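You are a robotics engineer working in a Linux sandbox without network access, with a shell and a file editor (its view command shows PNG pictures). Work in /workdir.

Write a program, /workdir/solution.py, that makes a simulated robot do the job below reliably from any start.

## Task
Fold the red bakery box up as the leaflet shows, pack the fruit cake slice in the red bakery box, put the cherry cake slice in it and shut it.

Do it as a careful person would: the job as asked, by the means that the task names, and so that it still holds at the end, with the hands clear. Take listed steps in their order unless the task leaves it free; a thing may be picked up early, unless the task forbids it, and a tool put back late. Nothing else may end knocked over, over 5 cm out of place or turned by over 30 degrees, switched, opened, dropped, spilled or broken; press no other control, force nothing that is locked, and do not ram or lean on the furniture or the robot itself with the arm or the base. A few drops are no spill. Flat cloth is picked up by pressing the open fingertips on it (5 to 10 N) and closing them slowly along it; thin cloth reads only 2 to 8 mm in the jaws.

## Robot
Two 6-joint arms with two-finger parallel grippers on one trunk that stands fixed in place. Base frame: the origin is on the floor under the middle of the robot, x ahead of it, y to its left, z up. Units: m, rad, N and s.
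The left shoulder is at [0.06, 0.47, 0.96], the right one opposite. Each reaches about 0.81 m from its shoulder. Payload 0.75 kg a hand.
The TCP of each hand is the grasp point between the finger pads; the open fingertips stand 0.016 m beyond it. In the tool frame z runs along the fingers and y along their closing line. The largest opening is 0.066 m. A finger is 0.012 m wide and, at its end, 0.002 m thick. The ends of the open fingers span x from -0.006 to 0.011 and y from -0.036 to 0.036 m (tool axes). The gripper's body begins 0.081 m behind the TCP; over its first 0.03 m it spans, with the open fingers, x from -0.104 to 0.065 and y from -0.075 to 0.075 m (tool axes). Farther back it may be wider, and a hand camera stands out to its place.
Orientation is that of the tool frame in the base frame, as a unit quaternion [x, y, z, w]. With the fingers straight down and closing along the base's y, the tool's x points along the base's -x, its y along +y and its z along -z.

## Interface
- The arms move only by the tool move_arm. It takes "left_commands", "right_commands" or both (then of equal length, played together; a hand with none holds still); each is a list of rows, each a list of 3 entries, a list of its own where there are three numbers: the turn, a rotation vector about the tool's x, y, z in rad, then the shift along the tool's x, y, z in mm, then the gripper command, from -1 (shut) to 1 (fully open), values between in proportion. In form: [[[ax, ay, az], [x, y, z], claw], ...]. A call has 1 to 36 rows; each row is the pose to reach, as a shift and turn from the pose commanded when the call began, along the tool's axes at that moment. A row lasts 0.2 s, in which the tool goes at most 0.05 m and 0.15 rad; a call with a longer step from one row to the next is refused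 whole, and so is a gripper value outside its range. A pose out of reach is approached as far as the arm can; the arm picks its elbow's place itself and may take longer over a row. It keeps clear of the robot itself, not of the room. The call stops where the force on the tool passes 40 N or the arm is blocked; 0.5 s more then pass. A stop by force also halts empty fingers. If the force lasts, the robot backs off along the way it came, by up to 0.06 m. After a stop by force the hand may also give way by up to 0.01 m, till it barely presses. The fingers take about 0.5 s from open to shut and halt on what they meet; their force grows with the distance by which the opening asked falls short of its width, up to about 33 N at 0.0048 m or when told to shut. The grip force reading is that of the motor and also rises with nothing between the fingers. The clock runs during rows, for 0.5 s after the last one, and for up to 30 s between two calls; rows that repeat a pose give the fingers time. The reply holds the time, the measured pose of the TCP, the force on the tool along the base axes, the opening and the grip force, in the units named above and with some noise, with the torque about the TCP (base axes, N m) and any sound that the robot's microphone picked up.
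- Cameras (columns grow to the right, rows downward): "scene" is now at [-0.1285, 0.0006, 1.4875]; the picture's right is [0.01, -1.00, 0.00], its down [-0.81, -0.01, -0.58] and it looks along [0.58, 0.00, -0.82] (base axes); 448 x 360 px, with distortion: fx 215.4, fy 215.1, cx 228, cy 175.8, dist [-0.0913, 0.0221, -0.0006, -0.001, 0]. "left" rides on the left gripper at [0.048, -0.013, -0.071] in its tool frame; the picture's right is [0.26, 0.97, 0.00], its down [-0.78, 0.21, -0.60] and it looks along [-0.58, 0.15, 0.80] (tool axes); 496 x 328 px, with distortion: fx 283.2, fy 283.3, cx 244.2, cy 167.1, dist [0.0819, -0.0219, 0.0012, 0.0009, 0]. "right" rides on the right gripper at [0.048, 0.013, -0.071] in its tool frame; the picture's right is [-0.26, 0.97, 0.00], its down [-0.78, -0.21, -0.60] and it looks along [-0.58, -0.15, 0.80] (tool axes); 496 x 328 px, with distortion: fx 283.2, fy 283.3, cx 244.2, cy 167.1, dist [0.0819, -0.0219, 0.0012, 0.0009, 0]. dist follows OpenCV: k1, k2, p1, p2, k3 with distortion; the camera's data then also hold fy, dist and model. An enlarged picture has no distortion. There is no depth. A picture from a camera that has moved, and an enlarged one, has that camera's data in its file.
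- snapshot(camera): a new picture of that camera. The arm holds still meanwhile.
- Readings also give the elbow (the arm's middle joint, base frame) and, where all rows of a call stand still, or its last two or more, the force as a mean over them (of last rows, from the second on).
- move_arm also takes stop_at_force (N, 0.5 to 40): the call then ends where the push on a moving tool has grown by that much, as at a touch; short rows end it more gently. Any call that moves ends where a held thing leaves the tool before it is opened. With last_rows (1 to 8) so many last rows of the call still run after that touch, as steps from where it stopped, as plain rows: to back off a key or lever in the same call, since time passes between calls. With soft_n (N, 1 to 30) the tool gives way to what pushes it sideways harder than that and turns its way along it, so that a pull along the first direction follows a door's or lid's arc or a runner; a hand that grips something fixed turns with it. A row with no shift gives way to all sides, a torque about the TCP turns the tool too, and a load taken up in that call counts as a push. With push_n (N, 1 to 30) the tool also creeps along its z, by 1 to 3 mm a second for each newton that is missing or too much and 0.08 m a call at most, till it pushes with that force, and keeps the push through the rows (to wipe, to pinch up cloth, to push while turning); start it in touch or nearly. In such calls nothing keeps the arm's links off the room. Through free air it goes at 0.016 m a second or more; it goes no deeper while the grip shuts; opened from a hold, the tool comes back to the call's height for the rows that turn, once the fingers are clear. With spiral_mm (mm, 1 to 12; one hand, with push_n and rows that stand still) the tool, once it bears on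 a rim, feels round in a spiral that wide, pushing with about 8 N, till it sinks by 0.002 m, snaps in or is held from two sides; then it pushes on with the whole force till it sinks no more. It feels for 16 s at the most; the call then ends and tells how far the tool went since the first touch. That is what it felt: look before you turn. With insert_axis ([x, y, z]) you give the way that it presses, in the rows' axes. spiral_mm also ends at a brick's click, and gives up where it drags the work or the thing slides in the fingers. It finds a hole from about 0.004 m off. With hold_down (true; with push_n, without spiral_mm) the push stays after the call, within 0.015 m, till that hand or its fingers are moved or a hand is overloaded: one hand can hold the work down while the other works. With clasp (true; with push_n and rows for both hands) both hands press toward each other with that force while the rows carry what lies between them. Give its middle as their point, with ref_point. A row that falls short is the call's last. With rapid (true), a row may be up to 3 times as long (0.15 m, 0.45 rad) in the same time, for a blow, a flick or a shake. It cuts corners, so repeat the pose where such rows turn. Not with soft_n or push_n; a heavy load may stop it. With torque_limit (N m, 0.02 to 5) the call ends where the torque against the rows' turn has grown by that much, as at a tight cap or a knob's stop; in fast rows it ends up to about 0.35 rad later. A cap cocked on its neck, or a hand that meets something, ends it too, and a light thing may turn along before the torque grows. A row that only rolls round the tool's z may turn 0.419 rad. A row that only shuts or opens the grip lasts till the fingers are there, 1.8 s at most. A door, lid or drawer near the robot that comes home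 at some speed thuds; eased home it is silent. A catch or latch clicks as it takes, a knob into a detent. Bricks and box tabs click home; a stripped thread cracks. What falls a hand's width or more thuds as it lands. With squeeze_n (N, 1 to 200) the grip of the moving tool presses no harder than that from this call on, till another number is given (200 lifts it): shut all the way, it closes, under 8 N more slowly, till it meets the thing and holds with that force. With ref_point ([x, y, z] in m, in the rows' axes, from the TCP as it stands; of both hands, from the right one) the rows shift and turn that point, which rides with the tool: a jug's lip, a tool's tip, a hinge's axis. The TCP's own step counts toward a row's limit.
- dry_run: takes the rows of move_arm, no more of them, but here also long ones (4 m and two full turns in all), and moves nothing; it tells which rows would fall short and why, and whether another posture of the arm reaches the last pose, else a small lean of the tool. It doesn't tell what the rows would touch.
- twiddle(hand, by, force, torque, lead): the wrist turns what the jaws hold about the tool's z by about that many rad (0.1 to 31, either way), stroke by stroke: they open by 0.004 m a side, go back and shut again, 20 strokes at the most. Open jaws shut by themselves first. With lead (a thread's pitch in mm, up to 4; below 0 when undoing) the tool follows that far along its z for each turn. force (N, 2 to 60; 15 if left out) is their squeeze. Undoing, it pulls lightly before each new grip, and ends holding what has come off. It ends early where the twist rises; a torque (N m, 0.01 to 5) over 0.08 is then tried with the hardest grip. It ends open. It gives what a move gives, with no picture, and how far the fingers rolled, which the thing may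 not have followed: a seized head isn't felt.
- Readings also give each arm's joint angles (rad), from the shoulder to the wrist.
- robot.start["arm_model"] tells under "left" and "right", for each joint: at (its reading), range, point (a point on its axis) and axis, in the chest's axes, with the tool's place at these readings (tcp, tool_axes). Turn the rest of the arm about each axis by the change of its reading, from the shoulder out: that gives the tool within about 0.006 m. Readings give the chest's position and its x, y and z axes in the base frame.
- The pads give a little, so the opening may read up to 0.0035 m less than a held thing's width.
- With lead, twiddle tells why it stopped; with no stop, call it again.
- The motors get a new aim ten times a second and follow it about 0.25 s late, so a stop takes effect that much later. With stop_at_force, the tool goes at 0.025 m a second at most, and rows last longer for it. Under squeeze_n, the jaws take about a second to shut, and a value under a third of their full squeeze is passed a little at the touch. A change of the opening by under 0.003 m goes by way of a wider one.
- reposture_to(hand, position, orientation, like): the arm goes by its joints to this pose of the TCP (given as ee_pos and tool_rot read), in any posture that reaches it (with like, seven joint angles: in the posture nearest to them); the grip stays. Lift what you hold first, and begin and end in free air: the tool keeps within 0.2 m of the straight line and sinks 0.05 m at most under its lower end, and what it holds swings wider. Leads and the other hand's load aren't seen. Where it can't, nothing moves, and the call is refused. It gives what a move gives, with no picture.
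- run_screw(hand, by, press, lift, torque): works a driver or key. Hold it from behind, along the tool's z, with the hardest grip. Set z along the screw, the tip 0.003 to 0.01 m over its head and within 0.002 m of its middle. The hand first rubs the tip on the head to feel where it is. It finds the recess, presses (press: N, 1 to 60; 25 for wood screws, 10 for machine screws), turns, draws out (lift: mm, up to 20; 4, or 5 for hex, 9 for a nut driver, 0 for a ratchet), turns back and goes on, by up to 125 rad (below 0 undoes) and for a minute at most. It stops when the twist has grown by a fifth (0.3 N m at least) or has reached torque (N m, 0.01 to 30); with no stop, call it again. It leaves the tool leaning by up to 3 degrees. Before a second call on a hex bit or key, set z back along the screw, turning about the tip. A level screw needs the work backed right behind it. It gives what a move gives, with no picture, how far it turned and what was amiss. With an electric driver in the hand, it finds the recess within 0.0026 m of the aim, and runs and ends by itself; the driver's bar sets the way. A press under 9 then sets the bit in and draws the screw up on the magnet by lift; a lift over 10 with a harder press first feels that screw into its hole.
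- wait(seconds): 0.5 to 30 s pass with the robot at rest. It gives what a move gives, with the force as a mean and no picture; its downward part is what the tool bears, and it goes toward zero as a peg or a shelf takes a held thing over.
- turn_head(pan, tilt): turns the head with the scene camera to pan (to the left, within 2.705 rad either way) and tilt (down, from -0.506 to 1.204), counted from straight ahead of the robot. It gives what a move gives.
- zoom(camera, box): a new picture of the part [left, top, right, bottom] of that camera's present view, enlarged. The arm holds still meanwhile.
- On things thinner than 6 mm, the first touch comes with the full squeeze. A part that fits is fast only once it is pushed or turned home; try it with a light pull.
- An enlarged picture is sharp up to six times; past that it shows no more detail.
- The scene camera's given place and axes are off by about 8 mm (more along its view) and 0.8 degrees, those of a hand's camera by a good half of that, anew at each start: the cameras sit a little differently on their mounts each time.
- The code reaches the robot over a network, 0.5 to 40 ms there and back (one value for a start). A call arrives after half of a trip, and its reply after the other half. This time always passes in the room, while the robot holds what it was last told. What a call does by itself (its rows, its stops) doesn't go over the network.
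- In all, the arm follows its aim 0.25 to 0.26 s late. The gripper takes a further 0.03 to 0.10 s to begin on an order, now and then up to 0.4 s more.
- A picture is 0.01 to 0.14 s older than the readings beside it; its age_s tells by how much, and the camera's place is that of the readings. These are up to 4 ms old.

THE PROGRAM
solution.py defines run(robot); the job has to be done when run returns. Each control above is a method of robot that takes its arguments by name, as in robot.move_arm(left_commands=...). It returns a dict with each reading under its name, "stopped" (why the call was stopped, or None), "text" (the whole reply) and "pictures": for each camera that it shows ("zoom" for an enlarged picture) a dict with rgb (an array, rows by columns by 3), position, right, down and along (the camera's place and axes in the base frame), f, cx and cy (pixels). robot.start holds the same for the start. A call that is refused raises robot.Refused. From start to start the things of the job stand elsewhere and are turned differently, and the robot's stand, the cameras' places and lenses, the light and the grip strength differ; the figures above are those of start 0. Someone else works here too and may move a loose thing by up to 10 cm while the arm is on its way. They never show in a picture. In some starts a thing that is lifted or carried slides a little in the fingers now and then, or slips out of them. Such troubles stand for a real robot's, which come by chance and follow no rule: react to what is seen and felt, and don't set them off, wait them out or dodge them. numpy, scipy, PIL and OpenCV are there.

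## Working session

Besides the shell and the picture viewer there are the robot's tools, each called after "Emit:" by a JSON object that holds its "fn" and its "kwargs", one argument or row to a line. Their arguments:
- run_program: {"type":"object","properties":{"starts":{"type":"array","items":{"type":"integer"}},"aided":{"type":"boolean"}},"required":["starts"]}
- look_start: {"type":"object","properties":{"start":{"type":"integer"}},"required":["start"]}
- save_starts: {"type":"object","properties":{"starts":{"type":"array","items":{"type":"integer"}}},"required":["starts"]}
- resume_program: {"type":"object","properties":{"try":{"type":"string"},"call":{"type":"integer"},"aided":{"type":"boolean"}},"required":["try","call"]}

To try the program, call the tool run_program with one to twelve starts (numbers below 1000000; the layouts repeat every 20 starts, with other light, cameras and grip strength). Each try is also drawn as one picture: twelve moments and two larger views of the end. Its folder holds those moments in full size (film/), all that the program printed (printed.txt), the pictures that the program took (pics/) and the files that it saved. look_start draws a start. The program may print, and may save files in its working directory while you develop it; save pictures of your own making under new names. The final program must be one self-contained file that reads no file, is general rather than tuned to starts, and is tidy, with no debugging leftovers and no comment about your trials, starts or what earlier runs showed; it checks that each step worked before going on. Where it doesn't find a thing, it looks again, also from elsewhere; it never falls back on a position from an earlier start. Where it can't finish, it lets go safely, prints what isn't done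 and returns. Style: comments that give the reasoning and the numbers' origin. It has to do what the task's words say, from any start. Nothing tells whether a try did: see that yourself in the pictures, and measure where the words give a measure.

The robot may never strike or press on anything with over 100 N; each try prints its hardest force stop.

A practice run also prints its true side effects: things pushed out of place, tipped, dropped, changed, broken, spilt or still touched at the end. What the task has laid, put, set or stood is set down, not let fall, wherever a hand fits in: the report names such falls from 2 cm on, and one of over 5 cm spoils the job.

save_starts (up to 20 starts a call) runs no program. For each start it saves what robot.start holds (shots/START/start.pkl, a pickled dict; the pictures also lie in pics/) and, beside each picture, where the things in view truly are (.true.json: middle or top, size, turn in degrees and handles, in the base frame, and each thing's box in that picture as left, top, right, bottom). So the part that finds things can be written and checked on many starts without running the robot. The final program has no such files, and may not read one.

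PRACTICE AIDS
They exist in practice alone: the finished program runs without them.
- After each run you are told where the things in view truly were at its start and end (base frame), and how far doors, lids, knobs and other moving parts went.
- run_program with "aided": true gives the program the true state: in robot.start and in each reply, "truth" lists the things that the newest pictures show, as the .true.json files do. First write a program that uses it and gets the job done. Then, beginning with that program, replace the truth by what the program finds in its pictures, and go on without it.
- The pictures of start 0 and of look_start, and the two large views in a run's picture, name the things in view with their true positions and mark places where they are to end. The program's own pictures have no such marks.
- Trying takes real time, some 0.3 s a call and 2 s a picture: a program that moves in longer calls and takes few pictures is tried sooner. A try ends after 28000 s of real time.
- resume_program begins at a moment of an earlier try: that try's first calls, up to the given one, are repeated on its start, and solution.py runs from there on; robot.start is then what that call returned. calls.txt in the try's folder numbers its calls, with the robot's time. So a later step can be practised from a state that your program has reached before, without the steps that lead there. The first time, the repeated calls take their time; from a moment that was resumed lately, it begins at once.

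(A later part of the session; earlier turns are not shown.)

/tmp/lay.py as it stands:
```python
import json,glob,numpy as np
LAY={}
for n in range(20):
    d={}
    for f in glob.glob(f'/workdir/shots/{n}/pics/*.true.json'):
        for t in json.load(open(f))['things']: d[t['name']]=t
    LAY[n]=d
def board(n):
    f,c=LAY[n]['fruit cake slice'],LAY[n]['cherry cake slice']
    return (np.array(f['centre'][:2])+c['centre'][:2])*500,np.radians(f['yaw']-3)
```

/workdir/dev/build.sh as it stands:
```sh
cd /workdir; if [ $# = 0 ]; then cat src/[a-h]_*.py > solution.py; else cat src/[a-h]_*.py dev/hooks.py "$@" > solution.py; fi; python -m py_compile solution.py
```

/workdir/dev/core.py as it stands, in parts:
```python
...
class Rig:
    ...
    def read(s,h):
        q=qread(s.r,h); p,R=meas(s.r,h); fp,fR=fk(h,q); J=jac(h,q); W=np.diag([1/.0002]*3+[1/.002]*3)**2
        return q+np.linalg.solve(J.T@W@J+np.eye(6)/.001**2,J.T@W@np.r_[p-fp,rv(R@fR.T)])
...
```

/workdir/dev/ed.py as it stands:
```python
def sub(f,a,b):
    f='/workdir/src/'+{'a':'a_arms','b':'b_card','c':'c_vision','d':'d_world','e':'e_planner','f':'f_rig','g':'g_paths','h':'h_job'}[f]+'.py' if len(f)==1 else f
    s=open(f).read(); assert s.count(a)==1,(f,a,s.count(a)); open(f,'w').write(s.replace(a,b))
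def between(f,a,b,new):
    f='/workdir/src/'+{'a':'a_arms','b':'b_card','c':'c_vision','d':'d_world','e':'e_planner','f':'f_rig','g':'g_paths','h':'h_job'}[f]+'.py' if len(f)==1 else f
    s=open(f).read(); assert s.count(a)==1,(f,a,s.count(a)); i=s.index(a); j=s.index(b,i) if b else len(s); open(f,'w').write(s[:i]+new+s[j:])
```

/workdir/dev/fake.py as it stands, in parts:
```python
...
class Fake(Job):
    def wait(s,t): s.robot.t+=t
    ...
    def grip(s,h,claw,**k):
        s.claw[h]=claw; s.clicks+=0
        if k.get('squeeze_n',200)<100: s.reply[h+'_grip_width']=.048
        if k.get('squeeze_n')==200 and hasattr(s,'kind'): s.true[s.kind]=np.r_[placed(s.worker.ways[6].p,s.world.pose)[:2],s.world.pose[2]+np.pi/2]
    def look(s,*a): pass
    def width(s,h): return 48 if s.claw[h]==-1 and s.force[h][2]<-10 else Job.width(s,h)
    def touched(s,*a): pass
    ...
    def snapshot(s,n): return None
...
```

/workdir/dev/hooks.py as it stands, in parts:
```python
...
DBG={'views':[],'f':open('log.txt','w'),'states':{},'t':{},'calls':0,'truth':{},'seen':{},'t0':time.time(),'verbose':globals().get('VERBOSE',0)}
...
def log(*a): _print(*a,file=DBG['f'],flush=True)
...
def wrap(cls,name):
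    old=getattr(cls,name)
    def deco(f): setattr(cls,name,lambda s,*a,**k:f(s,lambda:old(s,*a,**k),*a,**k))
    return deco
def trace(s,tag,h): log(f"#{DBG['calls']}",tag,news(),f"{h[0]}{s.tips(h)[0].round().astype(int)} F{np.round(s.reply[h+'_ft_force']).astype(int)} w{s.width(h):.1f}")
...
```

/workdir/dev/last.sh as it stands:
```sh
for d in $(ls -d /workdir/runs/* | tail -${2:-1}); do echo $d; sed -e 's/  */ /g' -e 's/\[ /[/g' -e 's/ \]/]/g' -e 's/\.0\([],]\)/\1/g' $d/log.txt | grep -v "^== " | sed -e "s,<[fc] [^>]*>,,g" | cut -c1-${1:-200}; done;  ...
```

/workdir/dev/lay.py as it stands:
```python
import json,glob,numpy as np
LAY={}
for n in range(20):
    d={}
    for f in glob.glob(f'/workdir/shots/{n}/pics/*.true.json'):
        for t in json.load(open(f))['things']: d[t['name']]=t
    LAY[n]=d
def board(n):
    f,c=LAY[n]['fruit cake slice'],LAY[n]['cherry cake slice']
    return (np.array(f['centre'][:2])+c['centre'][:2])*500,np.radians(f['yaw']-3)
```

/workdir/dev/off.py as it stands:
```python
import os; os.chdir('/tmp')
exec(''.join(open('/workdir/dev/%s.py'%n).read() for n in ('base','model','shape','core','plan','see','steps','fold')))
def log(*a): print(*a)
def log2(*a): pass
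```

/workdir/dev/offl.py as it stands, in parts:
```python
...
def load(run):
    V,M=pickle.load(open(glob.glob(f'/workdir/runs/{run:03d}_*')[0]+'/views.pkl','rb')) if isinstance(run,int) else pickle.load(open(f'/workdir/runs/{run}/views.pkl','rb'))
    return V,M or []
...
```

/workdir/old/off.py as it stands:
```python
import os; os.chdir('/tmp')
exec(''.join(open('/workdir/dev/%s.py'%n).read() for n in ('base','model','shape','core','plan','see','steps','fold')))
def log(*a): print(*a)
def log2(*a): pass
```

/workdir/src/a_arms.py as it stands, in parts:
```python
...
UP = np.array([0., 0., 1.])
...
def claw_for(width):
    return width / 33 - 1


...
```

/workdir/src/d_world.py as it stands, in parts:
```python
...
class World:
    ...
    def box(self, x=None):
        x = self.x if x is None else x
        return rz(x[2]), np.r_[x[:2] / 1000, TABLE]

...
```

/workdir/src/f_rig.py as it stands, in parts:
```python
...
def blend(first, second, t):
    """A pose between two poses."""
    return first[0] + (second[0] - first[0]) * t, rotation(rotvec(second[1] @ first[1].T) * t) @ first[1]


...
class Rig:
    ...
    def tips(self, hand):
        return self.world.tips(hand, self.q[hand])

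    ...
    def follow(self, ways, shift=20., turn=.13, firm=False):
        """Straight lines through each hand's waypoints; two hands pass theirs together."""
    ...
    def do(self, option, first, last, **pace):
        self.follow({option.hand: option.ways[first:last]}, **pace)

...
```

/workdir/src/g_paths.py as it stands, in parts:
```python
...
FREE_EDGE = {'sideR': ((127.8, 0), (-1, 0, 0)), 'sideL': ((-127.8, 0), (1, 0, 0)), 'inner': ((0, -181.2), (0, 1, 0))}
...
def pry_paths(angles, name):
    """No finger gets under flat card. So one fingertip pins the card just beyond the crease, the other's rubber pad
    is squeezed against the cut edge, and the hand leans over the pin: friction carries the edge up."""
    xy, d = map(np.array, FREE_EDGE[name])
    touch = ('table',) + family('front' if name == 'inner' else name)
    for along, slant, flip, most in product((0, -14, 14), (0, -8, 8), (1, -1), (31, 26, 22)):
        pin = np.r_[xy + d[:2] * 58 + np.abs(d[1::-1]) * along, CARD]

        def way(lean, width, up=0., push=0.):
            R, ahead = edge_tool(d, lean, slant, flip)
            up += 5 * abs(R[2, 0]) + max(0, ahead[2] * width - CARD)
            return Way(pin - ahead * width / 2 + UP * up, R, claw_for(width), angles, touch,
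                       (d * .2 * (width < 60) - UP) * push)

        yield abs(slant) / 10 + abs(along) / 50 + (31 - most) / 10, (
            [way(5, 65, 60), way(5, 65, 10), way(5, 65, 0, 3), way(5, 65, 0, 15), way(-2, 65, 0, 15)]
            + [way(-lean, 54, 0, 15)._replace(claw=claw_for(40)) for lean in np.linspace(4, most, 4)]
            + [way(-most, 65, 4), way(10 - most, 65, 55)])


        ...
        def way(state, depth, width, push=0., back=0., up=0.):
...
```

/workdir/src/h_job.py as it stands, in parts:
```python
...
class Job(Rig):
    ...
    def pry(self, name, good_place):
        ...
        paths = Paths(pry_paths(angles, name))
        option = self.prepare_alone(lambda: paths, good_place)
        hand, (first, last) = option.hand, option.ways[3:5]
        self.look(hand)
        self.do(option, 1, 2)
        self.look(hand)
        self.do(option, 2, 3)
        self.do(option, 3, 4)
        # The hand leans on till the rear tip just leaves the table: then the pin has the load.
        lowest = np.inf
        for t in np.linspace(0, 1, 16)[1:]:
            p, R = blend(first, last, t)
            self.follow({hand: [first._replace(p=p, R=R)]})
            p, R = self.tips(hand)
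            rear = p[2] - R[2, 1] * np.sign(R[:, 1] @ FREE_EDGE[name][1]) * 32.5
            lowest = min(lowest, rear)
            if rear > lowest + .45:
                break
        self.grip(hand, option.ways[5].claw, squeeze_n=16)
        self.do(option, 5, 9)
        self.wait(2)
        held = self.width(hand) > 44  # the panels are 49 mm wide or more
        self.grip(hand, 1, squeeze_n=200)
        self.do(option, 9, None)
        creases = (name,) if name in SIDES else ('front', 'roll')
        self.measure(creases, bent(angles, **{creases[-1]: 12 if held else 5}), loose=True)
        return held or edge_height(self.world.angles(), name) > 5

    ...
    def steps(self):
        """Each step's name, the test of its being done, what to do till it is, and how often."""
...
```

```bash
cd /workdir; sh dev/last.sh 130 2
```

```text
/workdir/runs/086_start0
#12 plan l0.5/g51/az180t5[102,0,3] 0s
sideR 15 11 2.8:1.3/19|20/-0.4 2.2:1.6/18|21/1.0 2.1:1.7/18|22/0.9
 grip 0.2 2.0:1.8/19|19/0.8 w58.0 g9 [351. 151.]
 5 6.8 -3.5:8.1/22|26/0.8 w58.0 g10 [351. 151.]
 6 17.2 -12.5:17.6/22|24/0.8 w57.4 g9 [351. 151.]
 7 27.4 -21.4:27.0/22|23/0.7 w56.5 g9 [351. 151.]
 8 7.8 -29.7:30.9/16|16/0.2 w39.2 g0 [351. 151.]
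#42 t36 measured sideR 7(8) [350. 157. 32.] sideR=8 <r 350 150 z1 32 t0>  
#51 moved l0.5/g67/az0t0[0,30,3] [390. 120. 32.] [392. 118. 32.] <r 391 112 z2 31 t0>
#42 plan l1.7/g10/az0t5[-102,0,3] 10s
sideL 15 11 2.5:0.9/20|20/-0.1 2.3:1.0/19|22/0.8 1.7:1.8/19|20/0.9
 grip 0.3 1.7:2.0/19|20/0.8 w56.2 g9 [391. 111.]
 5 6.5 -3.7:7.7/20|21/0.7 w55.7 g9 [391. 111.]
 6 15.9 -12.2:16.7/18|22/0.6 w55.5 g9 [394. 111.]
 7 0.5 -20.9:22.8/15|20/0.4 w39.1 g0 [394. 111.]
#77 t68 measured sideL -1(1) [399. 119. 32.] <r 398 113 z1 31 t0>
#77 plan l0.7/g16/az0t5[-102,0,3] 0s
sideL 18 13 2.6:1.2/19|19/-0.0 2.3:1.3/20|20/0.9 1.9:1.8/20|20/0.9
 grip 0.8 1.8:2.0/20|21/0.6 w56.4 g13 [398. 112.]
 5 6.6 -3.3:7.2/20|25/0.6 w56.2 g12 [398. 112.]
 6 16.1 -11.8:16.3/20|27/0.7 w55.7 g11 [401. 112.]
 7 26.0 -20.7:25.2/20|26/0.6 w55.2 g12 [401. 112.]
 8 9.8 -29.1:29.4/16|21/0.2 w38.2 g0 [401. 112.]
#105 t90 measured sideL 7(10) [407. 119. 31.] sideL=10 <r 406 113 z2 31 t0>
END 85 90.2 {'move_arm': (59, 57), 'snapshot': (30, 15), 'zoom': (16, 7)} 
/workdir/runs/086_start7
#12 plan l0.5/g51/az180t5[102,0,3] 0s
sideR 15 11 2.6:1.2/16|19/-0.4 2.3:1.3/16|20/0.5 1.8:1.7/18|21/0.8
 grip 0.2 1.8:2.0/16|18/0.5 w57.1 g9 [406. 188.]
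 5 6.3 -3.5:7.7/19|26/0.5 w57.1 g8 [406. 187.]
 6 0.1 -11.9:15.9/17|21/0.5 w48.4 g0 [407. 186.]
 7 0.1 -20.7:23.6/16|17/0.2 w42.5 g0 [407. 186.]
 8 0.1 -29.0:29.9/14|17/0.4 w38.6 g0 [407. 187.]
#42 t36 measured sideR -0(0) [403. 180. 68.] <r 407 182 z2 68 t0>  
#42 plan l0.5/g51/az180t5[102,0,3] 0s
sideR 18 13 2.3:1.0/18|23/0.4 1.9:1.4/20|24/0.9 1.3:2.2/19|27/0.7
 grip 0.3 1.2:2.2/19|21/0.7 w57.7 g11 [408. 182.]
 5 0.6 -3.1:6.7/18|23/0.4 w39.7 g0 [408. 181.]
#67 t59 measured sideR -0(1) [403. 174. 67.] <r 407 176 z2 68 t0>
#67 plan l0.8/g51/az0t5[-102,-14,3] 0s
sideL 15 11 2.5:1.1/21|23/-0.0 2.0:1.5/20|23/1.1 1.5:2.0/21|24/1.1
 grip 0.3 1.3:2.3/21|21/0.7 w58.4 g8 [407. 175.]
 5 1.3 -3.2:7.1/22|24/0.9 w51.6 g0 [407. 175.]
 6 1.3 -11.7:14.9/24|24/0.7 w42.2 g0 [408. 175.]
 7 1.3 -20.4:22.2/23|24/0.4 w39.2 g0 [408. 174.]
#96 t85 measured sideL -0(1) [406. 176. 68.] <r 410 178 z2 68 t0>
#96 plan l0.8/g51/az0t5[-102,-14,3] 0s
sideL 18 13 2.3:1.1/20|23/0.6 2.0:1.4/20|24/1.1 1.3:2.3/21|25/1.0
 grip 1.5 1.3:2.4/23|23/1.0 w58.0 g11 [410. 177.]
 5 7.3 -3.7:7.8/23|26/0.9 w57.6 g11 [410. 177.]
 6 17.5 -12.5:17.0/22|24/0.8 w57.2 g11 [411. 177.]
 7 27.5 -21.2:25.8/23|26/0.7 w56.4 g11 [411. 177.]
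 8 12.0 -29.8:30.6/14|17/-0.0 w40.1 g0 [413. 182.]
!! 121 stopped in row 1 (left hand): the force on the tool passed its limit at 40 N (the readings are from after the 
STUCK stopped in row 1 (left hand): the force on the tool passed its limit at 40 N (the readings are from after the stop); the com
END 96 109.7 {'move_arm': (72, 68), 'snapshot': (32, 15), 'zoom': (17, 7), 'reposture_to': (2, 1)} sideL=12 <r 414 185 z1 68 t0>
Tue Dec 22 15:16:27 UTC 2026
```

```bash
cd /workdir; cat > /tmp/e.py <<'EOF'
exec(open('/workdir/dev/ed.py').read())
sub('g','(1, -1), (31, 26, 22)):','(1, -1), (24, 20)):')
sub('g','(31 - most) / 10','(24 - most) / 8')
sub('g','''            + [way(-lean, 54, 0, 15)._replace(claw=claw_for(40)) for lean in np.linspace(4, most, 4)]
            + [way(-most, 65, 4), way(10 - most, 65, 55)])''','''            + [way(-lean, 57, 0, 15)._replace(claw=claw_for(42)) for lean in (1, most / 2, most)]
            + [way(-most, 60, 7), way(8 - most, 60, 55)])''')
sub('g','[way(5, 65, 60), way(5, 65, 10), way(5, 65, 0, 3), way(5, 65, 0, 15), way(-2, 65, 0, 15)]','[way(6, 65, 60), way(6, 65, 10), way(6, 65, 0, 3), way(6, 65, 0, 16), way(-1, 65, 0, 18)]')
between('h','        # The hand leans on till the rear tip just','        creases = (name,) if','''        # The rear tip stands on the table. The hand leans on till the pin takes the load over, which shows in the
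        # torque (15 N that move by 65 mm make 1 N m) or in the rear tip's rising.
        d, readings = np.array(FREE_EDGE[name][1]), []
        for t in np.linspace(0, 1, 15)[2:]:
            p, R = blend(first, last, t)
            self.follow({hand: [first._replace(p=p, R=R, force=last.force)]}, firm=True)
            p, R = self.tips(hand)
            readings.append([self.world.box()[0] @ np.cross(d, UP) @ self.reply[hand + '_torque'],
                             p[2] - R[2, 1] * np.sign(R[:, 1] @ d) * 32.5])
            if (readings[-1] - np.min(readings[-3:], 0) > [.5, .4]).any():
                break
        # The pin's friction bears some 14 N of squeeze, but only once it has all of the load.
        self.grip(hand, option.ways[5].claw, squeeze_n=7)
        self.do(option, 5, 6, firm=True)
        self.grip(hand, option.ways[5].claw, squeeze_n=14)
        self.do(option, 6, 8, firm=True)
        self.wait(3)
        held = self.width(hand) > 46  # the panels are 49 mm wide or more
        self.do(option, 8, None)
        self.grip(hand, self.claw[hand], squeeze_n=200)
''')
sub('h','{creases[-1]: 12 if held else 5}','{creases[-1]: 10 if held else 3}')
EOF
python /tmp/e.py; cat > dev/e1.py <<'EOF'
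LIMIT=1500
@wrap(Job,'wait')
def _(s,call,t):
    call(); s.snapshot('scene'); h=s.worker.hand; trace(s,'wait',h)
@wrap(Rig,'grip')
def _(s,call,h,*a,**k):
    call()
    if k.get('squeeze_n') in (7,14): DBG['w']=DBG.get('w',[])[-1:]+[round(s.width(h),1)]
    if k.get('squeeze_n')==14: log('grip',DBG['w'])
def test(s): steps(s,last='locking')
EOF
sh dev/build.sh dev/e1.py;  UPTO=locking timeout 300 python dev/fake.py 4 | cut -c1-400
```

```text
4 r0.9 r0.9 r0.9 r0.9 STUCK raising sideL: not finished | 0 61
```

```bash
cd /workdir; sed -i 's/return 48 if s.claw\[h\]==-1 and s.force/return 48 if s.force/' dev/fake.py;  UPTO=locking timeout 300 python dev/fake.py 4 7| cut -c1-400
```

```text
(no output)
```

Emit:
{"fn": "run_program", "kwargs": {
  "starts": [4,7,0],
  "aided": true
}}

```text
start 4: the program ran to its end; ended at 432 s after 331 calls; force stops 2, the hardest at 40 N; side effects: none; picture: runs/087_start4/film.png
truly, at the start (base frame, m): red bakery box middle [0.422, -0.005, 0.741], turned -5.0 degrees; fruit cake slice middle [0.386, -0.314, 0.76], turned -114.0 degrees; red bakery box inside top [0.422, -0.003, 0.743], turned -5.0 degrees; cherry cake slice middle [0.466, -0.356, 0.76], turned -121.0 degrees; serving board middle [0.426, -0.335, 0.745], turned -117.0 degrees; red bakery box left back ear middle [0.329, 0.103, 0.741], turned to 0.0 degrees (shut 90.0, open 0.0); red bakery box left side middle [0.32, 0.004, 0.741], turned to -0.0 degrees (shut 90.0, open 0.0); red bakery box inner wall middle [0.408, -0.161, 0.741], turned to 0.0 degrees (shut 90.0, open 0.0); red bakery box back wall middle [0.431, 0.094, 0.741], turned to -0.0 degrees (shut 90.0, open 0.0); red bakery box wall top middle [0.411, -0.133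, 0.741], turned to -0.0 degrees (shut 90.0, open 0.0); red bakery box left lid wing middle [0.349, 0.2, 0.741], turned to 0.0 degrees (shut 90.0, open 0.0); red bakery box left front ear middle [0.312, -0.096, 0.741], turned to -0.0 degrees (shut 90.0, open 0.0); red bakery box front wall middle [0.413, -0.104, 0.741], turned to -0.0 degrees (shut 90.0, open 0.0); red bakery box lid middle [0.439, 0.189, 0.741], turned to 0.0 degrees (shut 90.0, open 0.0); red bakery box right front ear middle [0.515, -0.114, 0.741], turned to -0.0 degrees (shut 90.0, open 0.0); red bakery box right back ear middle [0.533, 0.085, 0.741], turned to 0.0 degrees (shut 90.0, open 0.0)
truly, at the end (base frame, m): red bakery box middle [0.392, 0.207, 0.741], turned -5.0 degrees; fruit cake slice middle [0.386, -0.314, 0.76], turned -114.0 degrees; red bakery box inside top [0.392, 0.209, 0.743], turned -5.0 degrees; cherry cake slice middle [0.466, -0.356, 0.76], turned -121.0 degrees; red bakery box left back ear middle [0.314, 0.313, 0.765], turned to -0.1 degrees (shut 90.0, open 0.0); red bakery box lid middle [0.407, 0.4, 0.741], turned to -0.0 degrees (shut 90.0, open 0.0); red bakery box right back ear middle [0.485, 0.299, 0.765], turned to -0.8 degrees (shut 90.0, open 0.0); red bakery box left lid wing middle [0.317, 0.411, 0.742], turned to 0.2 degrees (shut 90.0, open 0.0); serving board middle [0.426, -0.335, 0.745], turned -117.0 degrees; red bakery box back wall middle [0.4, 0.306, 0.741], turned to -0.0 degrees (shut 90.0, open 0.0); red bakery box lid flap middle [0.415, 0.49, 0.742], turned to 0.0 degrees (shut 90.0, open 0.0); red bakery box right lid wing middle [0.499, 0.396, 0.742], turned to 0.2 degrees (shut 90.0, open 0.0); red bakery box left side middle [0.306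, 0.214, 0.765], turned to 68.5 degrees (shut 90.0, open 0.0); red bakery box right side middle [0.476, 0.2, 0.766], turned to 70.7 degrees (shut 90.0, open 0.0); red bakery box left front ear middle [0.327, 0.136, 0.776], turned to 79.3 degrees (shut 90.0, open 0.0); red bakery box right front ear middle [0.443, 0.128, 0.775], turned to 83.2 degrees (shut 90.0, open 0.0)
truly, parts that move: red bakery box left back ear turns from 90 (shut) to 0 (open) degrees: 0 at the start, -13 to 0 on the way, -0.1 at the end; red bakery box left side turns from 90 (shut) to 0 (open) degrees: -0 at the start, -0 to 140.9 on the way, 68.5 at the end; red bakery box inner wall turns from 90 (shut) to 0 (open) degrees: 0 at the start, -0.4 to 12.8 on the way, 4.4 at the end; red bakery box back wall turns from 90 (shut) to 0 (open) degrees: -0 at the start, -0.4 to 0.6 on the way, -0 at the end; red bakery box wall top turns from 90 (shut) to 0 (open) degrees: -0 at the start, -0.1 to 11 on the way, 7.2 at the end; red bakery box left lid wing turns from 90 (shut) to 0 (open) degrees: 0 at the start, 0 to 0.2 on the way, 0.2 at the end; red bakery box left front ear turns from 90 (shut) to 0 (open) degrees: -0 at the start, -13.1 to 134.9 on the way, 79.3 at the end; red bakery box front wall turns from 90 (shut) to 0 (open) degrees: -0 at the start, -0.2 to 83.7 on the way, 51 at the end
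raising the front wall: stopped in row 5 (right hand): the force on the tool passed its li
locking the front wall: the box has been moved
locking the front wall: stopped in row 4 (right hand): the force on the tool passed its li

start 7: the program ran to its end; ended at 111 s after 95 calls; force stops 0; side effects: sb box is still touched; picture: runs/087_start7/film.png
truly, at the start (base frame, m): red bakery box middle [0.406, 0.188, 0.741], turned 68.0 degrees; fruit cake slice middle [0.507, -0.116, 0.76], turned -47.0 degrees; red bakery box inside top [0.404, 0.189, 0.743], turned 68.0 degrees; cherry cake slice middle [0.576, -0.059, 0.76], turned -54.0 degrees; red bakery box right side middle [0.445, 0.283, 0.741], turned to -0.0 degrees (shut 90.0, open 0.0); red bakery box right back ear middle [0.353, 0.32, 0.741], turned to 0.0 degrees (shut 90.0, open 0.0); red bakery box back wall middle [0.313, 0.226, 0.741], turned to -0.0 degrees (shut 90.0, open 0.0); red bakery box right front ear middle [0.537, 0.245, 0.741], turned to -0.0 degrees (shut 90.0, open 0.0); red bakery box right lid wing middle [0.258, 0.348, 0.741], turned to 0.0 degrees (shut 90.0, open 0.0); red bakery box front wall middle [0.498, 0.15, 0.741], turned to -0.0 degrees (shut 90.0, open 0.0); red bakery box lid middle [0.226, 0.262, 0.741], turned to 0.0 degrees (shut 90.0, open 0.0); red bakery box wall top middle [0.525, 0.139, 0.741], turned to -0.0 degrees (shut 90.0, open 0.0); red bakery box left side middle [0.367, 0.094, 0.741], turned to -0.0 degrees (shut 90.0, open 0.0); red bakery box left back ear middle [0.275, 0.132, 0.741], turned to 0.0 degrees (shut 90.0, open 0.0); red bakery box leaflet middle [0.673, 0.345, 0.873], turned -50.0 degrees; red bakery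 box left front ear middle [0.459, 0.056, 0.741], turned to -0.0 degrees (shut 90.0, open 0.0)
truly, at the end (base frame, m): red bakery box middle [0.407, 0.18, 0.741], turned 69.0 degrees; fruit cake slice middle [0.507, -0.116, 0.76], turned -47.0 degrees; red bakery box inside top [0.406, 0.181, 0.743], turned 69.0 degrees; cherry cake slice middle [0.576, -0.059, 0.76], turned -54.0 degrees; red bakery box left side middle [0.37, 0.085, 0.742], turned to 0.4 degrees (shut 90.0, open 0.0); red bakery box left back ear middle [0.278, 0.121, 0.742], turned to 0.5 degrees (shut 90.0, open 0.0); red bakery box right side middle [0.444, 0.274, 0.749], turned to 17.8 degrees (shut 90.0, open 0.0); red bakery box back wall middle [0.314, 0.217, 0.742], turned to 0.4 degrees (shut 90.0, open 0.0); red bakery box left front ear middle [0.463, 0.049, 0.742], turned to 0.7 degrees (shut 90.0, open 0.0); red bakery box front wall middle [0.5, 0.144, 0.742], turned to 0.4 degrees (shut 90.0, open 0.0); red bakery box right back ear middle [0.351, 0.31, 0.749], turned to -0.3 degrees (shut 90.0, open 0.0); red bakery box right front ear middle [0.537, 0.238, 0.749], turned to -0.2 degrees (shut 90.0, open 0.0); red bakery box wall top middle [0.527, 0.134, 0.742], turned to -0.1 degrees (shut 90.0, open 0.0); red bakery box inner wall middle [0.554, 0.123, 0.742], turned to -0.1 degrees (shut 90.0, open 0.0); red bakery box left lid wing middle [0.19, 0.167, 0.742], turned to 0.5 degrees (shut 90.0, open 0.0); red bakery box lid middle [0.226, 0.251, 0.742], turned to -0.2 degrees (shut 90.0, open 0.0)
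truly, parts that move: red bakery box right side turns from 90 (shut) to 0 (open) degrees: -0 at the start, -0 to 40.5 on the way, 17.8 at the end; red bakery box right back ear turns from 90 (shut) to 0 (open) degrees: 0 at the start, -0.3 to 0.4 on the way, -0.3 at the end; red bakery box back wall turns from 90 (shut) to 0 (open) degrees: -0 at the start, -0 to 1.4 on the way, 0.4 at the end; red bakery box right front ear turns from 90 (shut) to 0 (open) degrees: -0 at the start, -0.2 to 0.2 on the way, -0.2 at the end; red bakery box right lid wing turns from 90 (shut) to 0 (open) degrees: 0 at the start, 0 to 0.1 on the way, 0.1 at the end; red bakery box front wall turns from 90 (shut) to 0 (open) degrees: -0 at the start, -0 to 1.8 on the way, 0.4 at the end; red bakery box lid turns from 90 (shut) to 0 (open) degrees: 0 at the start, -2.1 to 0 on the way, -0.2 at the end; red bakery box wall top turns from 90 (shut) to 0 (open) degrees: -0 at the start, -0.1 to -0 on the way, -0.1 at the end

start 0: the program ran to its end; ended at 480 s after 356 calls; force stops 0; side effects: none; picture: runs/087_start0/film.png
truly, at the start (base frame, m): red bakery box middle [0.351, 0.151, 0.741], turned 32.0 degrees; fruit cake slice middle [0.536, -0.107, 0.76], turned -56.0 degrees; red bakery box inside top [0.35, 0.153, 0.743], turned 32.0 degrees; cherry cake slice middle [0.613, -0.061, 0.76], turned -63.0 degrees; red bakery box back wall middle [0.298, 0.236, 0.741], turned to -0.0 degrees (shut 90.0, open 0.0); red bakery box left side middle [0.264, 0.097, 0.741], turned to -0.0 degrees (shut 90.0, open 0.0); red bakery box left back ear middle [0.212, 0.182, 0.741], turned to 0.0 degrees (shut 90.0, open 0.0); red bakery box front wall middle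 [0.404, 0.067, 0.741], turned to -0.0 degrees (shut 90.0, open 0.0); red bakery box right side middle [0.438, 0.205, 0.741], turned to -0.0 degrees (shut 90.0, open 0.0); red bakery box right back ear middle [0.385, 0.29, 0.741], turned to 0.0 degrees (shut 90.0, open 0.0); red bakery box left front ear middle [0.317, 0.013, 0.741], turned to -0.0 degrees (shut 90.0, open 0.0); red bakery box wall top middle [0.419, 0.042, 0.741], turned to -0.0 degrees (shut 90.0, open 0.0); red bakery box lid middle [0.248, 0.316, 0.741], turned to 0.0 degrees (shut 90.0, open 0.0); red bakery box right front ear middle [0.49, 0.12, 0.741], turned to -0.0 degrees (shut 90.0, open 0.0); red bakery box inner wall middle [0.434, 0.018, 0.741], turned to 0.0 degrees (shut 90.0, open 0.0); red bakery box right lid wing middle [0.324, 0.367, 0.741], turned to 0.0 degrees (shut 90.0, open 0.0)
truly, at the end (base frame, m): red bakery box middle [0.333, 0.182, 0.742], turned 7.0 degrees; fruit cake slice middle [0.536, -0.107, 0.76], turned -56.0 degrees; red bakery box inside top [0.333, 0.184, 0.743], turned 7.0 degrees; cherry cake slice middle [0.613, -0.061, 0.76], turned -63.0 degrees; red bakery box right back ear middle [0.4, 0.291, 0.767], turned to -0.5 degrees (shut 90.0, open 0.0); red bakery box right lid wing middle [0.398, 0.389, 0.742], turned to 0.2 degrees (shut 90.0, open 0.0); red bakery box lid middle [0.308, 0.375, 0.741], turned to 0.1 degrees (shut 90.0, open 0.0); red bakery box lid flap middle [0.296, 0.464, 0.742], turned to 0.0 degrees (shut 90.0, open 0.0); red bakery box back wall middle [0.32, 0.281, 0.742], turned to -0.1 degrees (shut 90.0, open 0.0); red bakery box leaflet middle [0.633, 0.433, 0.873], turned -33.0 degrees; red bakery box left back ear middle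 [0.238, 0.27, 0.766], turned to -0.4 degrees (shut 90.0, open 0.0); red bakery box right side middle [0.413, 0.192, 0.767], turned to 81.3 degrees (shut 90.0, open 0.0); red bakery box left lid wing middle [0.217, 0.366, 0.742], turned to 0.1 degrees (shut 90.0, open 0.0); red bakery box left side middle [0.25, 0.171, 0.766], turned to 75.0 degrees (shut 90.0, open 0.0); red bakery box right front ear middle [0.397, 0.106, 0.771], turned to 64.4 degrees (shut 90.0, open 0.0); red bakery box left front ear middle [0.287, 0.096, 0.773], turned to 72.2 degrees (shut 90.0, open 0.0)
truly, parts that move: red bakery box back wall turns from 90 (shut) to 0 (open) degrees: -0 at the start, -0.6 to 0.2 on the way, -0.1 at the end; red bakery box left side turns from 90 (shut) to 0 (open) degrees: -0 at the start, -0 to 137.9 on the way, 75 at the end; red bakery box left back ear turns from 90 (shut) to 0 (open) degrees: 0 at the start, -6.7 to 0.2 on the way, -0.4 at the end; red bakery box front wall turns from 90 (shut) to 0 (open) degrees: -0 at the start, -0.2 to 19.7 on the way, 6.9 at the end; red bakery box right side turns from 90 (shut) to 0 (open) degrees: -0 at the start, -0 to 138.9 on the way, 81.3 at the end; red bakery box right back ear turns from 90 (shut) to 0 (open) degrees: 0 at the start, -8.7 to 0.1 on the way, -0.5 at the end; red bakery box left front ear turns from 90 (shut) to 0 (open) degrees: -0 at the start, -6.7 to 135.6 on the way, 72.2 at the end; red bakery box wall top turns from 90 (shut) to 0 (open) degrees: -0 at the start, -3.8 to 10.7 on the way, -1.5 at the end
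locking the front wall: the box has been moved
```

```bash
cd /workdir; sh dev/last.sh 130 3
```

```text
/workdir/runs/087_start0
#12 plan l0.5/g61/az180t6[102,0,3] 0s
grip [58.2, 58.2]
#32 wait sideR=26 <r 347 148 z1 32 t0>   l[94 1 15] F[5 2 18] w47.9
#39 t38 measured sideR 8(10) [344. 153. 32.] sideR=10 <r 344 147 z1 32 t0>
#39 plan l0.4/g36/az180t40[117,0,17] r0.8/g34/az30t24[-30,0,5] 0s
#52 wait sideR=139 feR=-9 beR=-9 <r 346 151 z1 32 t0> l[37 -1 40] F[6 2 6] w29.8
#61 t70 measured sideR 81(81) [347. 159. 33.] sideR=81 feR=-1 beR=-1
#70 moved l0.5/g33/az0t0[76,0,27] [400. 130. 22.] [399. 129. 22.] <r 398 123 z2 22 t0>
#61 plan l0.7/g24/az0t6[-102,0,3] 8s
grip [55.7, 55.4]
#89 wait sideL=8 <r 404 124 z1 21 t0> l[-91 -1 13] F[-9 3 13] w41.1
#94 t104 measured sideL 7(8) [410. 132. 22.] <r 410 126 z1 22 t0>
#103 moved l0.5/g33/az0t0[76,0,27] [420. 140. 28.] [419. 138. 28.] <r 419 133 z1 27 t0>
#94 plan r1.2/g17/az0t32[-116,-16,15] l0.7/g13/az180t12[30,0,4] 16s
#116 wait sideL=138 feL=-7 beL=-7 r[-35 -15 37] F[-10 -16 8] w30.9
#122 t143 measured sideL 79(80) [419. 138. 28.] sideL=80 feL=-0 beL=-0
#132 moved l0.5/g33/az0t0[-76,-12,27] [380. 120. 4.] [381. 117. 4.] <r 380 112 z2 4 t0>
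#122 plan r1.3/g15/az90t37[88,-109,33] l0.6/g26/az0t0[76,25,27] 16s
#144 wait sideR=89 feR=139 <r 377 112 z1 4 t0> r[45 -45 33] F[-10 -13 4] w0.0
#148 t180 measured sideR 81(81) feR 81(80) [378. 117. 4.] sideR=81 feR=80
#148 plan r1.4/g24/az120t37[-98,-109,33] l0.6/g26/az0t0[-76,25,27] 3s
#160 wait sideL=90 feL=136 r[-44 -46 34] F[-8 -12 3] w0.0
#164 t205 measured sideL 79(81) feL 78(78) [378. 117. 4.] sideL=81 feL=78
#173 moved l0.4/g33/az0t0[76,0,27] [340. 100. 10.] [340. 99. 10.] <r 339 94 z2 9 t0>
#164 plan r2.6/g7/az90t6[0,-156,3] 14s
grip [55.8, 54.4]
#188 wait top=10 inner=14 <r 341 103 z2 8 t0> r[-3 -146 12] F[-7 -20 13] w47.5
#196 t244 measured front -2(-0) top 1(0) inner 1(0) [340. 114. 9.] top=0 inner=0 <r 340 109 z2 9 t0>
#205 moved l0.4/g33/az0t0[76,0,27] [360. 120. 10.] [359. 121. 10.] <r 358 116 z2 9 t0>
#196 plan r1.0/g17/az90t32[-16,-170,15] l0.6/g27/az-120t12[0,30,4] 21s
#218 wait sideL=90 feL=68 r[-20 -46 45] F[-5 -7 4] w50.2
#227 t294 measured feL 78(68) front -0(0) top 1(1) inner 2(1) [361. 128. 10.] sideL=80 <r 361 123 z1 10 t0>
#236 moved l0.4/g33/az0t0[76,0,27] [350. 80. 10.] [348. 81. 10.] <r 348 76 z2 9 t0>
#227 plan r2.8/g4/az90t6[0,-156,3] 11s
grip [55.2, 52.6]
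#251 wait top=10 inner=19 <r 348 88 z2 9 t0> r[-4 -143 13] F[-5 -17 12] w46.2
#259 t330 measured feL 78(68) front -1(-0) top 2(-1) inner 3(5) [347. 99. 9.] top=-1 inner=5 <r 347 94 z2 9 t0>
#259 plan r0.8/g15/az90t40[16,-170,17] l0.3/g18/az0t0[0,30,3] 12s
#272 wait sideL=75 feL=72 front=20 inner=8 <r 326 183 z1 9 t0> r[13 -49 45] F[-6 -6 4] w50.3
#281 t379 measured front 88(17) top 46(1) inner 46(7) [346. 98. 9.] front=17 <r 327 187 z2 9 t0>
#281 plan r1.6/g22/az90t20[-35,-67,48] l0.9/g15/az-120t12[36,36,4] 0s
#314 t426 measured front 76(7) top 50(-2) inner 50(6) [347. 97. 8.] front=7 <r 330 187 z1 9 t0>
#314 plan r1.6/g26/az90t20[-35,-66,41] l1.2/g15/az-90t20[76,25,27] 0s
#344 t463 measured feR 80(64) front 78(7) top 50(-2) inner 50(6) [349. 97. 7.] feR=64 <r 333 182 z2 7 t0>
#344 plan r2.0/g23/az90t20[-35,-66,41] l0.9/g14/az-120t12[36,36,4] 0s
>> locking the front wall: the box has been moved
#351 t479 measured sideR 85(81) feR 80(64) front 77(7) top 49(-2) inner 49(6) [335. 188. 8.] 
#352 t479 measured sideL 72(75) feR 80(64) front 77(7) top 48(-2) inner 49(6) [335. 188. 8.] 
#353 t479 measured feR 62(64) front 78(7) top 47(-2) inner 49(6) [335. 188. 8.] 
#354 t479 measured feL 70(72) front 78(7) top 46(-2) inner 49(6) [335. 188. 8.] 
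#355 t479 measured front 2(7) top 5(-2) inner 5(6) [334. 187. 8.] 
STUCK the box has been moved
END 546 478.6 {'move_arm': (203, 363), 'snapshot': (76, 40), 'zoom': (67, 33), 'wait': (10, 48)} 
/workdir/runs/087_start4
#12 plan r0.9/g45/az0t6[-102,-14,3] 0s
grip [57.8, 57.2]
#31 wait sideL=4 <r 423 -4 z1 -5 t0>   r[-88 -15 13] F[-8 -5 13] w40.7
#36 t40 measured sideL 3(4) [427. -1. -3.] <r 428 -3 z1 -4 t0>
#36 plan l1.1/g53/az0t6[-102,14,3] 0s
grip [55.6, 55.4]
#55 wait sideL=29 <r 432 -5 z1 -5 t0> l[-95 14 14] F[-4 -2 19] w47.6
#60 t68 measured sideL 9(10) [438. -5. -5.] sideL=10 <r 439 -7 z1 -5 t0>
#60 plan l0.9/g20/az0t24[-116,0,11] r1.3/g48/az120t24[30,-30,5] 0s
#73 wait sideL=141 feL=-13 beL=-13 l[-37 0 31] F[-14 15 8] w30.8
#79 t95 measured sideL 82(82) [441. -2. -5.] sideL=82 feL=-0 beL=-0 <r 442 -5 z1 -6 t0>
#89 moved l0.4/g33/az0t0[-76,-12,27] [390. 120. 28.] [392. 120. 28.] <r 394 118 z2 27 t0>
#79 plan l0.5/g61/az180t6[102,0,3] 13s
grip [57.4, 57]
#109 wait sideR=26 l[97 1 14] F[7 2 19] w48.2
#116 t135 measured sideR 7(9) [385. 113. 28.] sideR=9 <r 387 112 z1 28 t0>
#116 plan l0.9/g33/az-165t41[117,0,18] r1.1/g13/az60t24[-30,0,5] 0s
#129 wait sideR=137 feR=-5 beR=-5 <r 390 117 z1 28 t0> l[41 1 41] F[16 0 -3] w31.1
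#138 t165 measured sideR 80(80) [388. 119. 29.] sideR=80 feR=-1 beR=-1
#147 moved l0.4/g33/az0t0[-76,-12,27] [380. 100. 4.] [379. 102. 5.] <r 381 100 z2 4 t0>
#138 plan r1.0/g25/az60t22[91,-109,33] l1.2/g17/az-90t20[76,25,27] 16s
#159 wait sideR=90 feR=141 r[46 -47 30] F[-9 -15 3] w0.0
#163 t201 measured sideR 80(80) feR 81(82) [377. 101. 5.] sideR=80 feR=82
#163 plan r1.4/g25/az120t37[-97,-109,33] l0.6/g26/az0t0[-76,25,27] 2s
#175 wait sideL=90 feL=135 <r 378 101 z1 4 t0> r[-45 -47 31] F[-8 -12 5] w0.0
#179 t226 measured sideL 81(82) feL 78(78) [376. 102. 5.] sideL=82 feL=78
#188 moved l0.4/g33/az0t0[-76,-12,27] [380. 80. -2.] [379. 82. -1.] <r 380 81 z2 -2 t0>
#179 plan r2.5/g8/az90t6[0,-156,3] 11s
grip [56.4, 56.2]
#206 wait top=11 inner=13 <r 382 85 z2 -2 t0> r[0 -148 13] F[-7 -18 14] w52.0
#213 t266 measured front -1(-0) top 1(0) inner 1(-0) [381. 92. -2.] top=0 inner=-0 <r 383 91 z2 -2 t0>
#213 plan r1.1/g16/az90t40[-16,-170,17] l0.5/g18/az-90t12[0,30,4] 2s
#226 wait sideL=92 feL=74 top=6 inner=4 r[-20 -45 51] F[-7 -6 6] w49.9
#232 t295 measured front 0(-0) top 5(6) inner 5(4) [380. 94. -2.] sideL=82
#232 plan r1.5/g17/az90t40[-16,-170,17] l-0.8/g16/az-90t12[0,30,4] 2s
!! 238 stopped in row 5 (right hand): the force on the tool passed its limit at 40 N (the readings are from after the
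>> raising the front wall: stopped in row 5 (right hand): the force on the tool passed its limit at 40 N (the readings are from af
#245 t312 measured sideR 79(80) [379. 94. -2.] 
#246 t312 measured sideL 83(82) [379. 94. -2.] 
#247 t312 measured feR 81(81) [379. 94. -2.] 
#248 t312 measured feL 75(74) [379. 93. -2.] 
#249 t312 measured front -1(0) top 6(6) inner 6(4) [379. 93. -2.] 
#259 moved l0.4/g33/az0t0[-76,-12,27] [380. 100. 4.] [381. 99. 3.] <r 383 98 z1 3 t0>
#250 plan r1.1/g18/az90t32[-16,-169,15] l0.5/g28/az-120t12[0,30,4] 19s
#272 wait sideL=79 front=18 top=10 inner=7 <r 383 180 z1 -3 t0> r[-15 -52 38] F[-5 -8 2] w49.9
#278 t355 measured front 80(16) top 66(9) inner 66(7) [381. 99. 2.] <r 382 183 z1 -3 t0>
#278 plan r2.2/g18/az63t22[-35,-74,18] l0.4/g31/az0t0[76,25,27] 0s
>> locking the front wall: the box has been moved
#286 t372 measured sideR 80(80) front 80(16) top 66(9) inner 66(7) [381. 185. -2.] 
#287 t372 measured sideL 78(79) front 80(16) top 66(9) inner 66(7) [381. 186. -2.] 
#288 t372 measured feR 80(80) front 80(16) top 66(9) inner 66(7) [381. 186. -2.] 
#289 t372 measured feL 74(76) front 80(16) top 66(9) inner 66(7) [381. 186. -2.] 
#290 t372 measured front 15(16) top 9(9) inner 9(7) [381. 186. -2.] 
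#291 plan r0.8/g16/az90t40[0,-161,50] l0.5/g18/az-150t12[0,30,4] 1s
#304 wait front=10 inner=4 r[6 -55 32] F[-9 -12 4] w49.9
#310 t401 measured front 10(10) top 6(9) inner 7(4) [380. 188. -1.] <r 383 187 z1 -2 t0>
#310 plan r1.0/g14/az90t40[-16,-166,37] l-0.8/g23/az-150t12[0,30,4] 0s
#318 wait sideR=71 sideL=68 feR=86 feL=86 front=81 top=7 <r 389 192 z1 -6 t0> r[-8 -54 36] F[-2 -5 4] w50.0
!! 319 stopped in row 4 (right hand): the force on the tool passed its limit at 40 N (the readings are from after the
>> locking the front wall: stopped in row 4 (right hand): the force on the tool passed its limit at 40 N (the readings are from af
#326 t430 measured sideR 71(71) sideL 79(68) front 10(51) [389. 208. -4.] feR=83 feL=79 front=51 <r 392 207 z1 -5 t0>
#327 t430 measured sideL 68(68) front 10(51) [389. 208. -4.] 
#328 t430 measured feR 82(83) front 10(51) [389. 208. -4.] 
#329 t430 measured feL 78(79) front 10(51) [389. 208. -4.] 
#330 t430 measured front 48(51) top 7(7) inner 7(4) [389. 208. -4.] 
STUCK stopped in row 4 (right hand): the force on the tool passed its limit at 40 N (the readings are from after the stop); the co
END 495 430.3 {'move_arm': (173, 309), 'snapshot': (77, 42), 'zoom': (65, 32), 'wait': (12, 60), 'reposture_to': (4, 5)} 
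/workdir/runs/087_start7
#12 plan l0.5/g61/az180t6[102,0,3] 0s
grip [56.9, 56.4]
#32 wait <r 406 186 z1 68 t0>   l[89 1 12] F[-2 5 15] w40.7
#39 t38 measured sideR -0(0) [401. 180. 68.] <r 406 182 z1 68 t0>
#39 plan l0.7/g59/az180t6[102,-14,3] 0s
grip [58.1, 57.8]
#59 wait sideR=7 <r 406 177 z1 69 t0> l[90 -12 12] F[-5 10 12] w41.4
#66 t67 measured sideR 6(7) [400. 172. 68.] <r 404 172 z1 68 t0>
#66 plan l0.7/g19/az180t32[116,0,15] r1.5/g15/az-30t36[-55,0,6] 0s
#79 wait sideR=40 sideL=13 wingL=12 <r 407 178 z19 68 t13> l[50 2 28] F[7 14 3] w32.4
#83 t89 measured sideR 18(18) [404. 179. 69.] sideR=18 sideL=0 wingL=0 <r 408 181 z1 69 t0>
#83 plan l0.7/g16/az180t40[115,0,23] r-0.6/g17/az-30t36[-55,0,6] 0s
#91 wait sideR=32 sideL=13 wingL=12 <r 407 178 z19 69 t13> l[45 4 30] F[3 10 2] w32.0
#95 t111 measured sideR 18(18) [403. 179. 69.] sideR=18 sideL=0 wingL=0 <r 407 180 z1 69 t0>
STUCK it did not take
END 105 110.8 {'move_arm': (53, 65), 'snapshot': (23, 12), 'zoom': (15, 6), 'wait': (4, 15)} 
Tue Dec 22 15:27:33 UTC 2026
```

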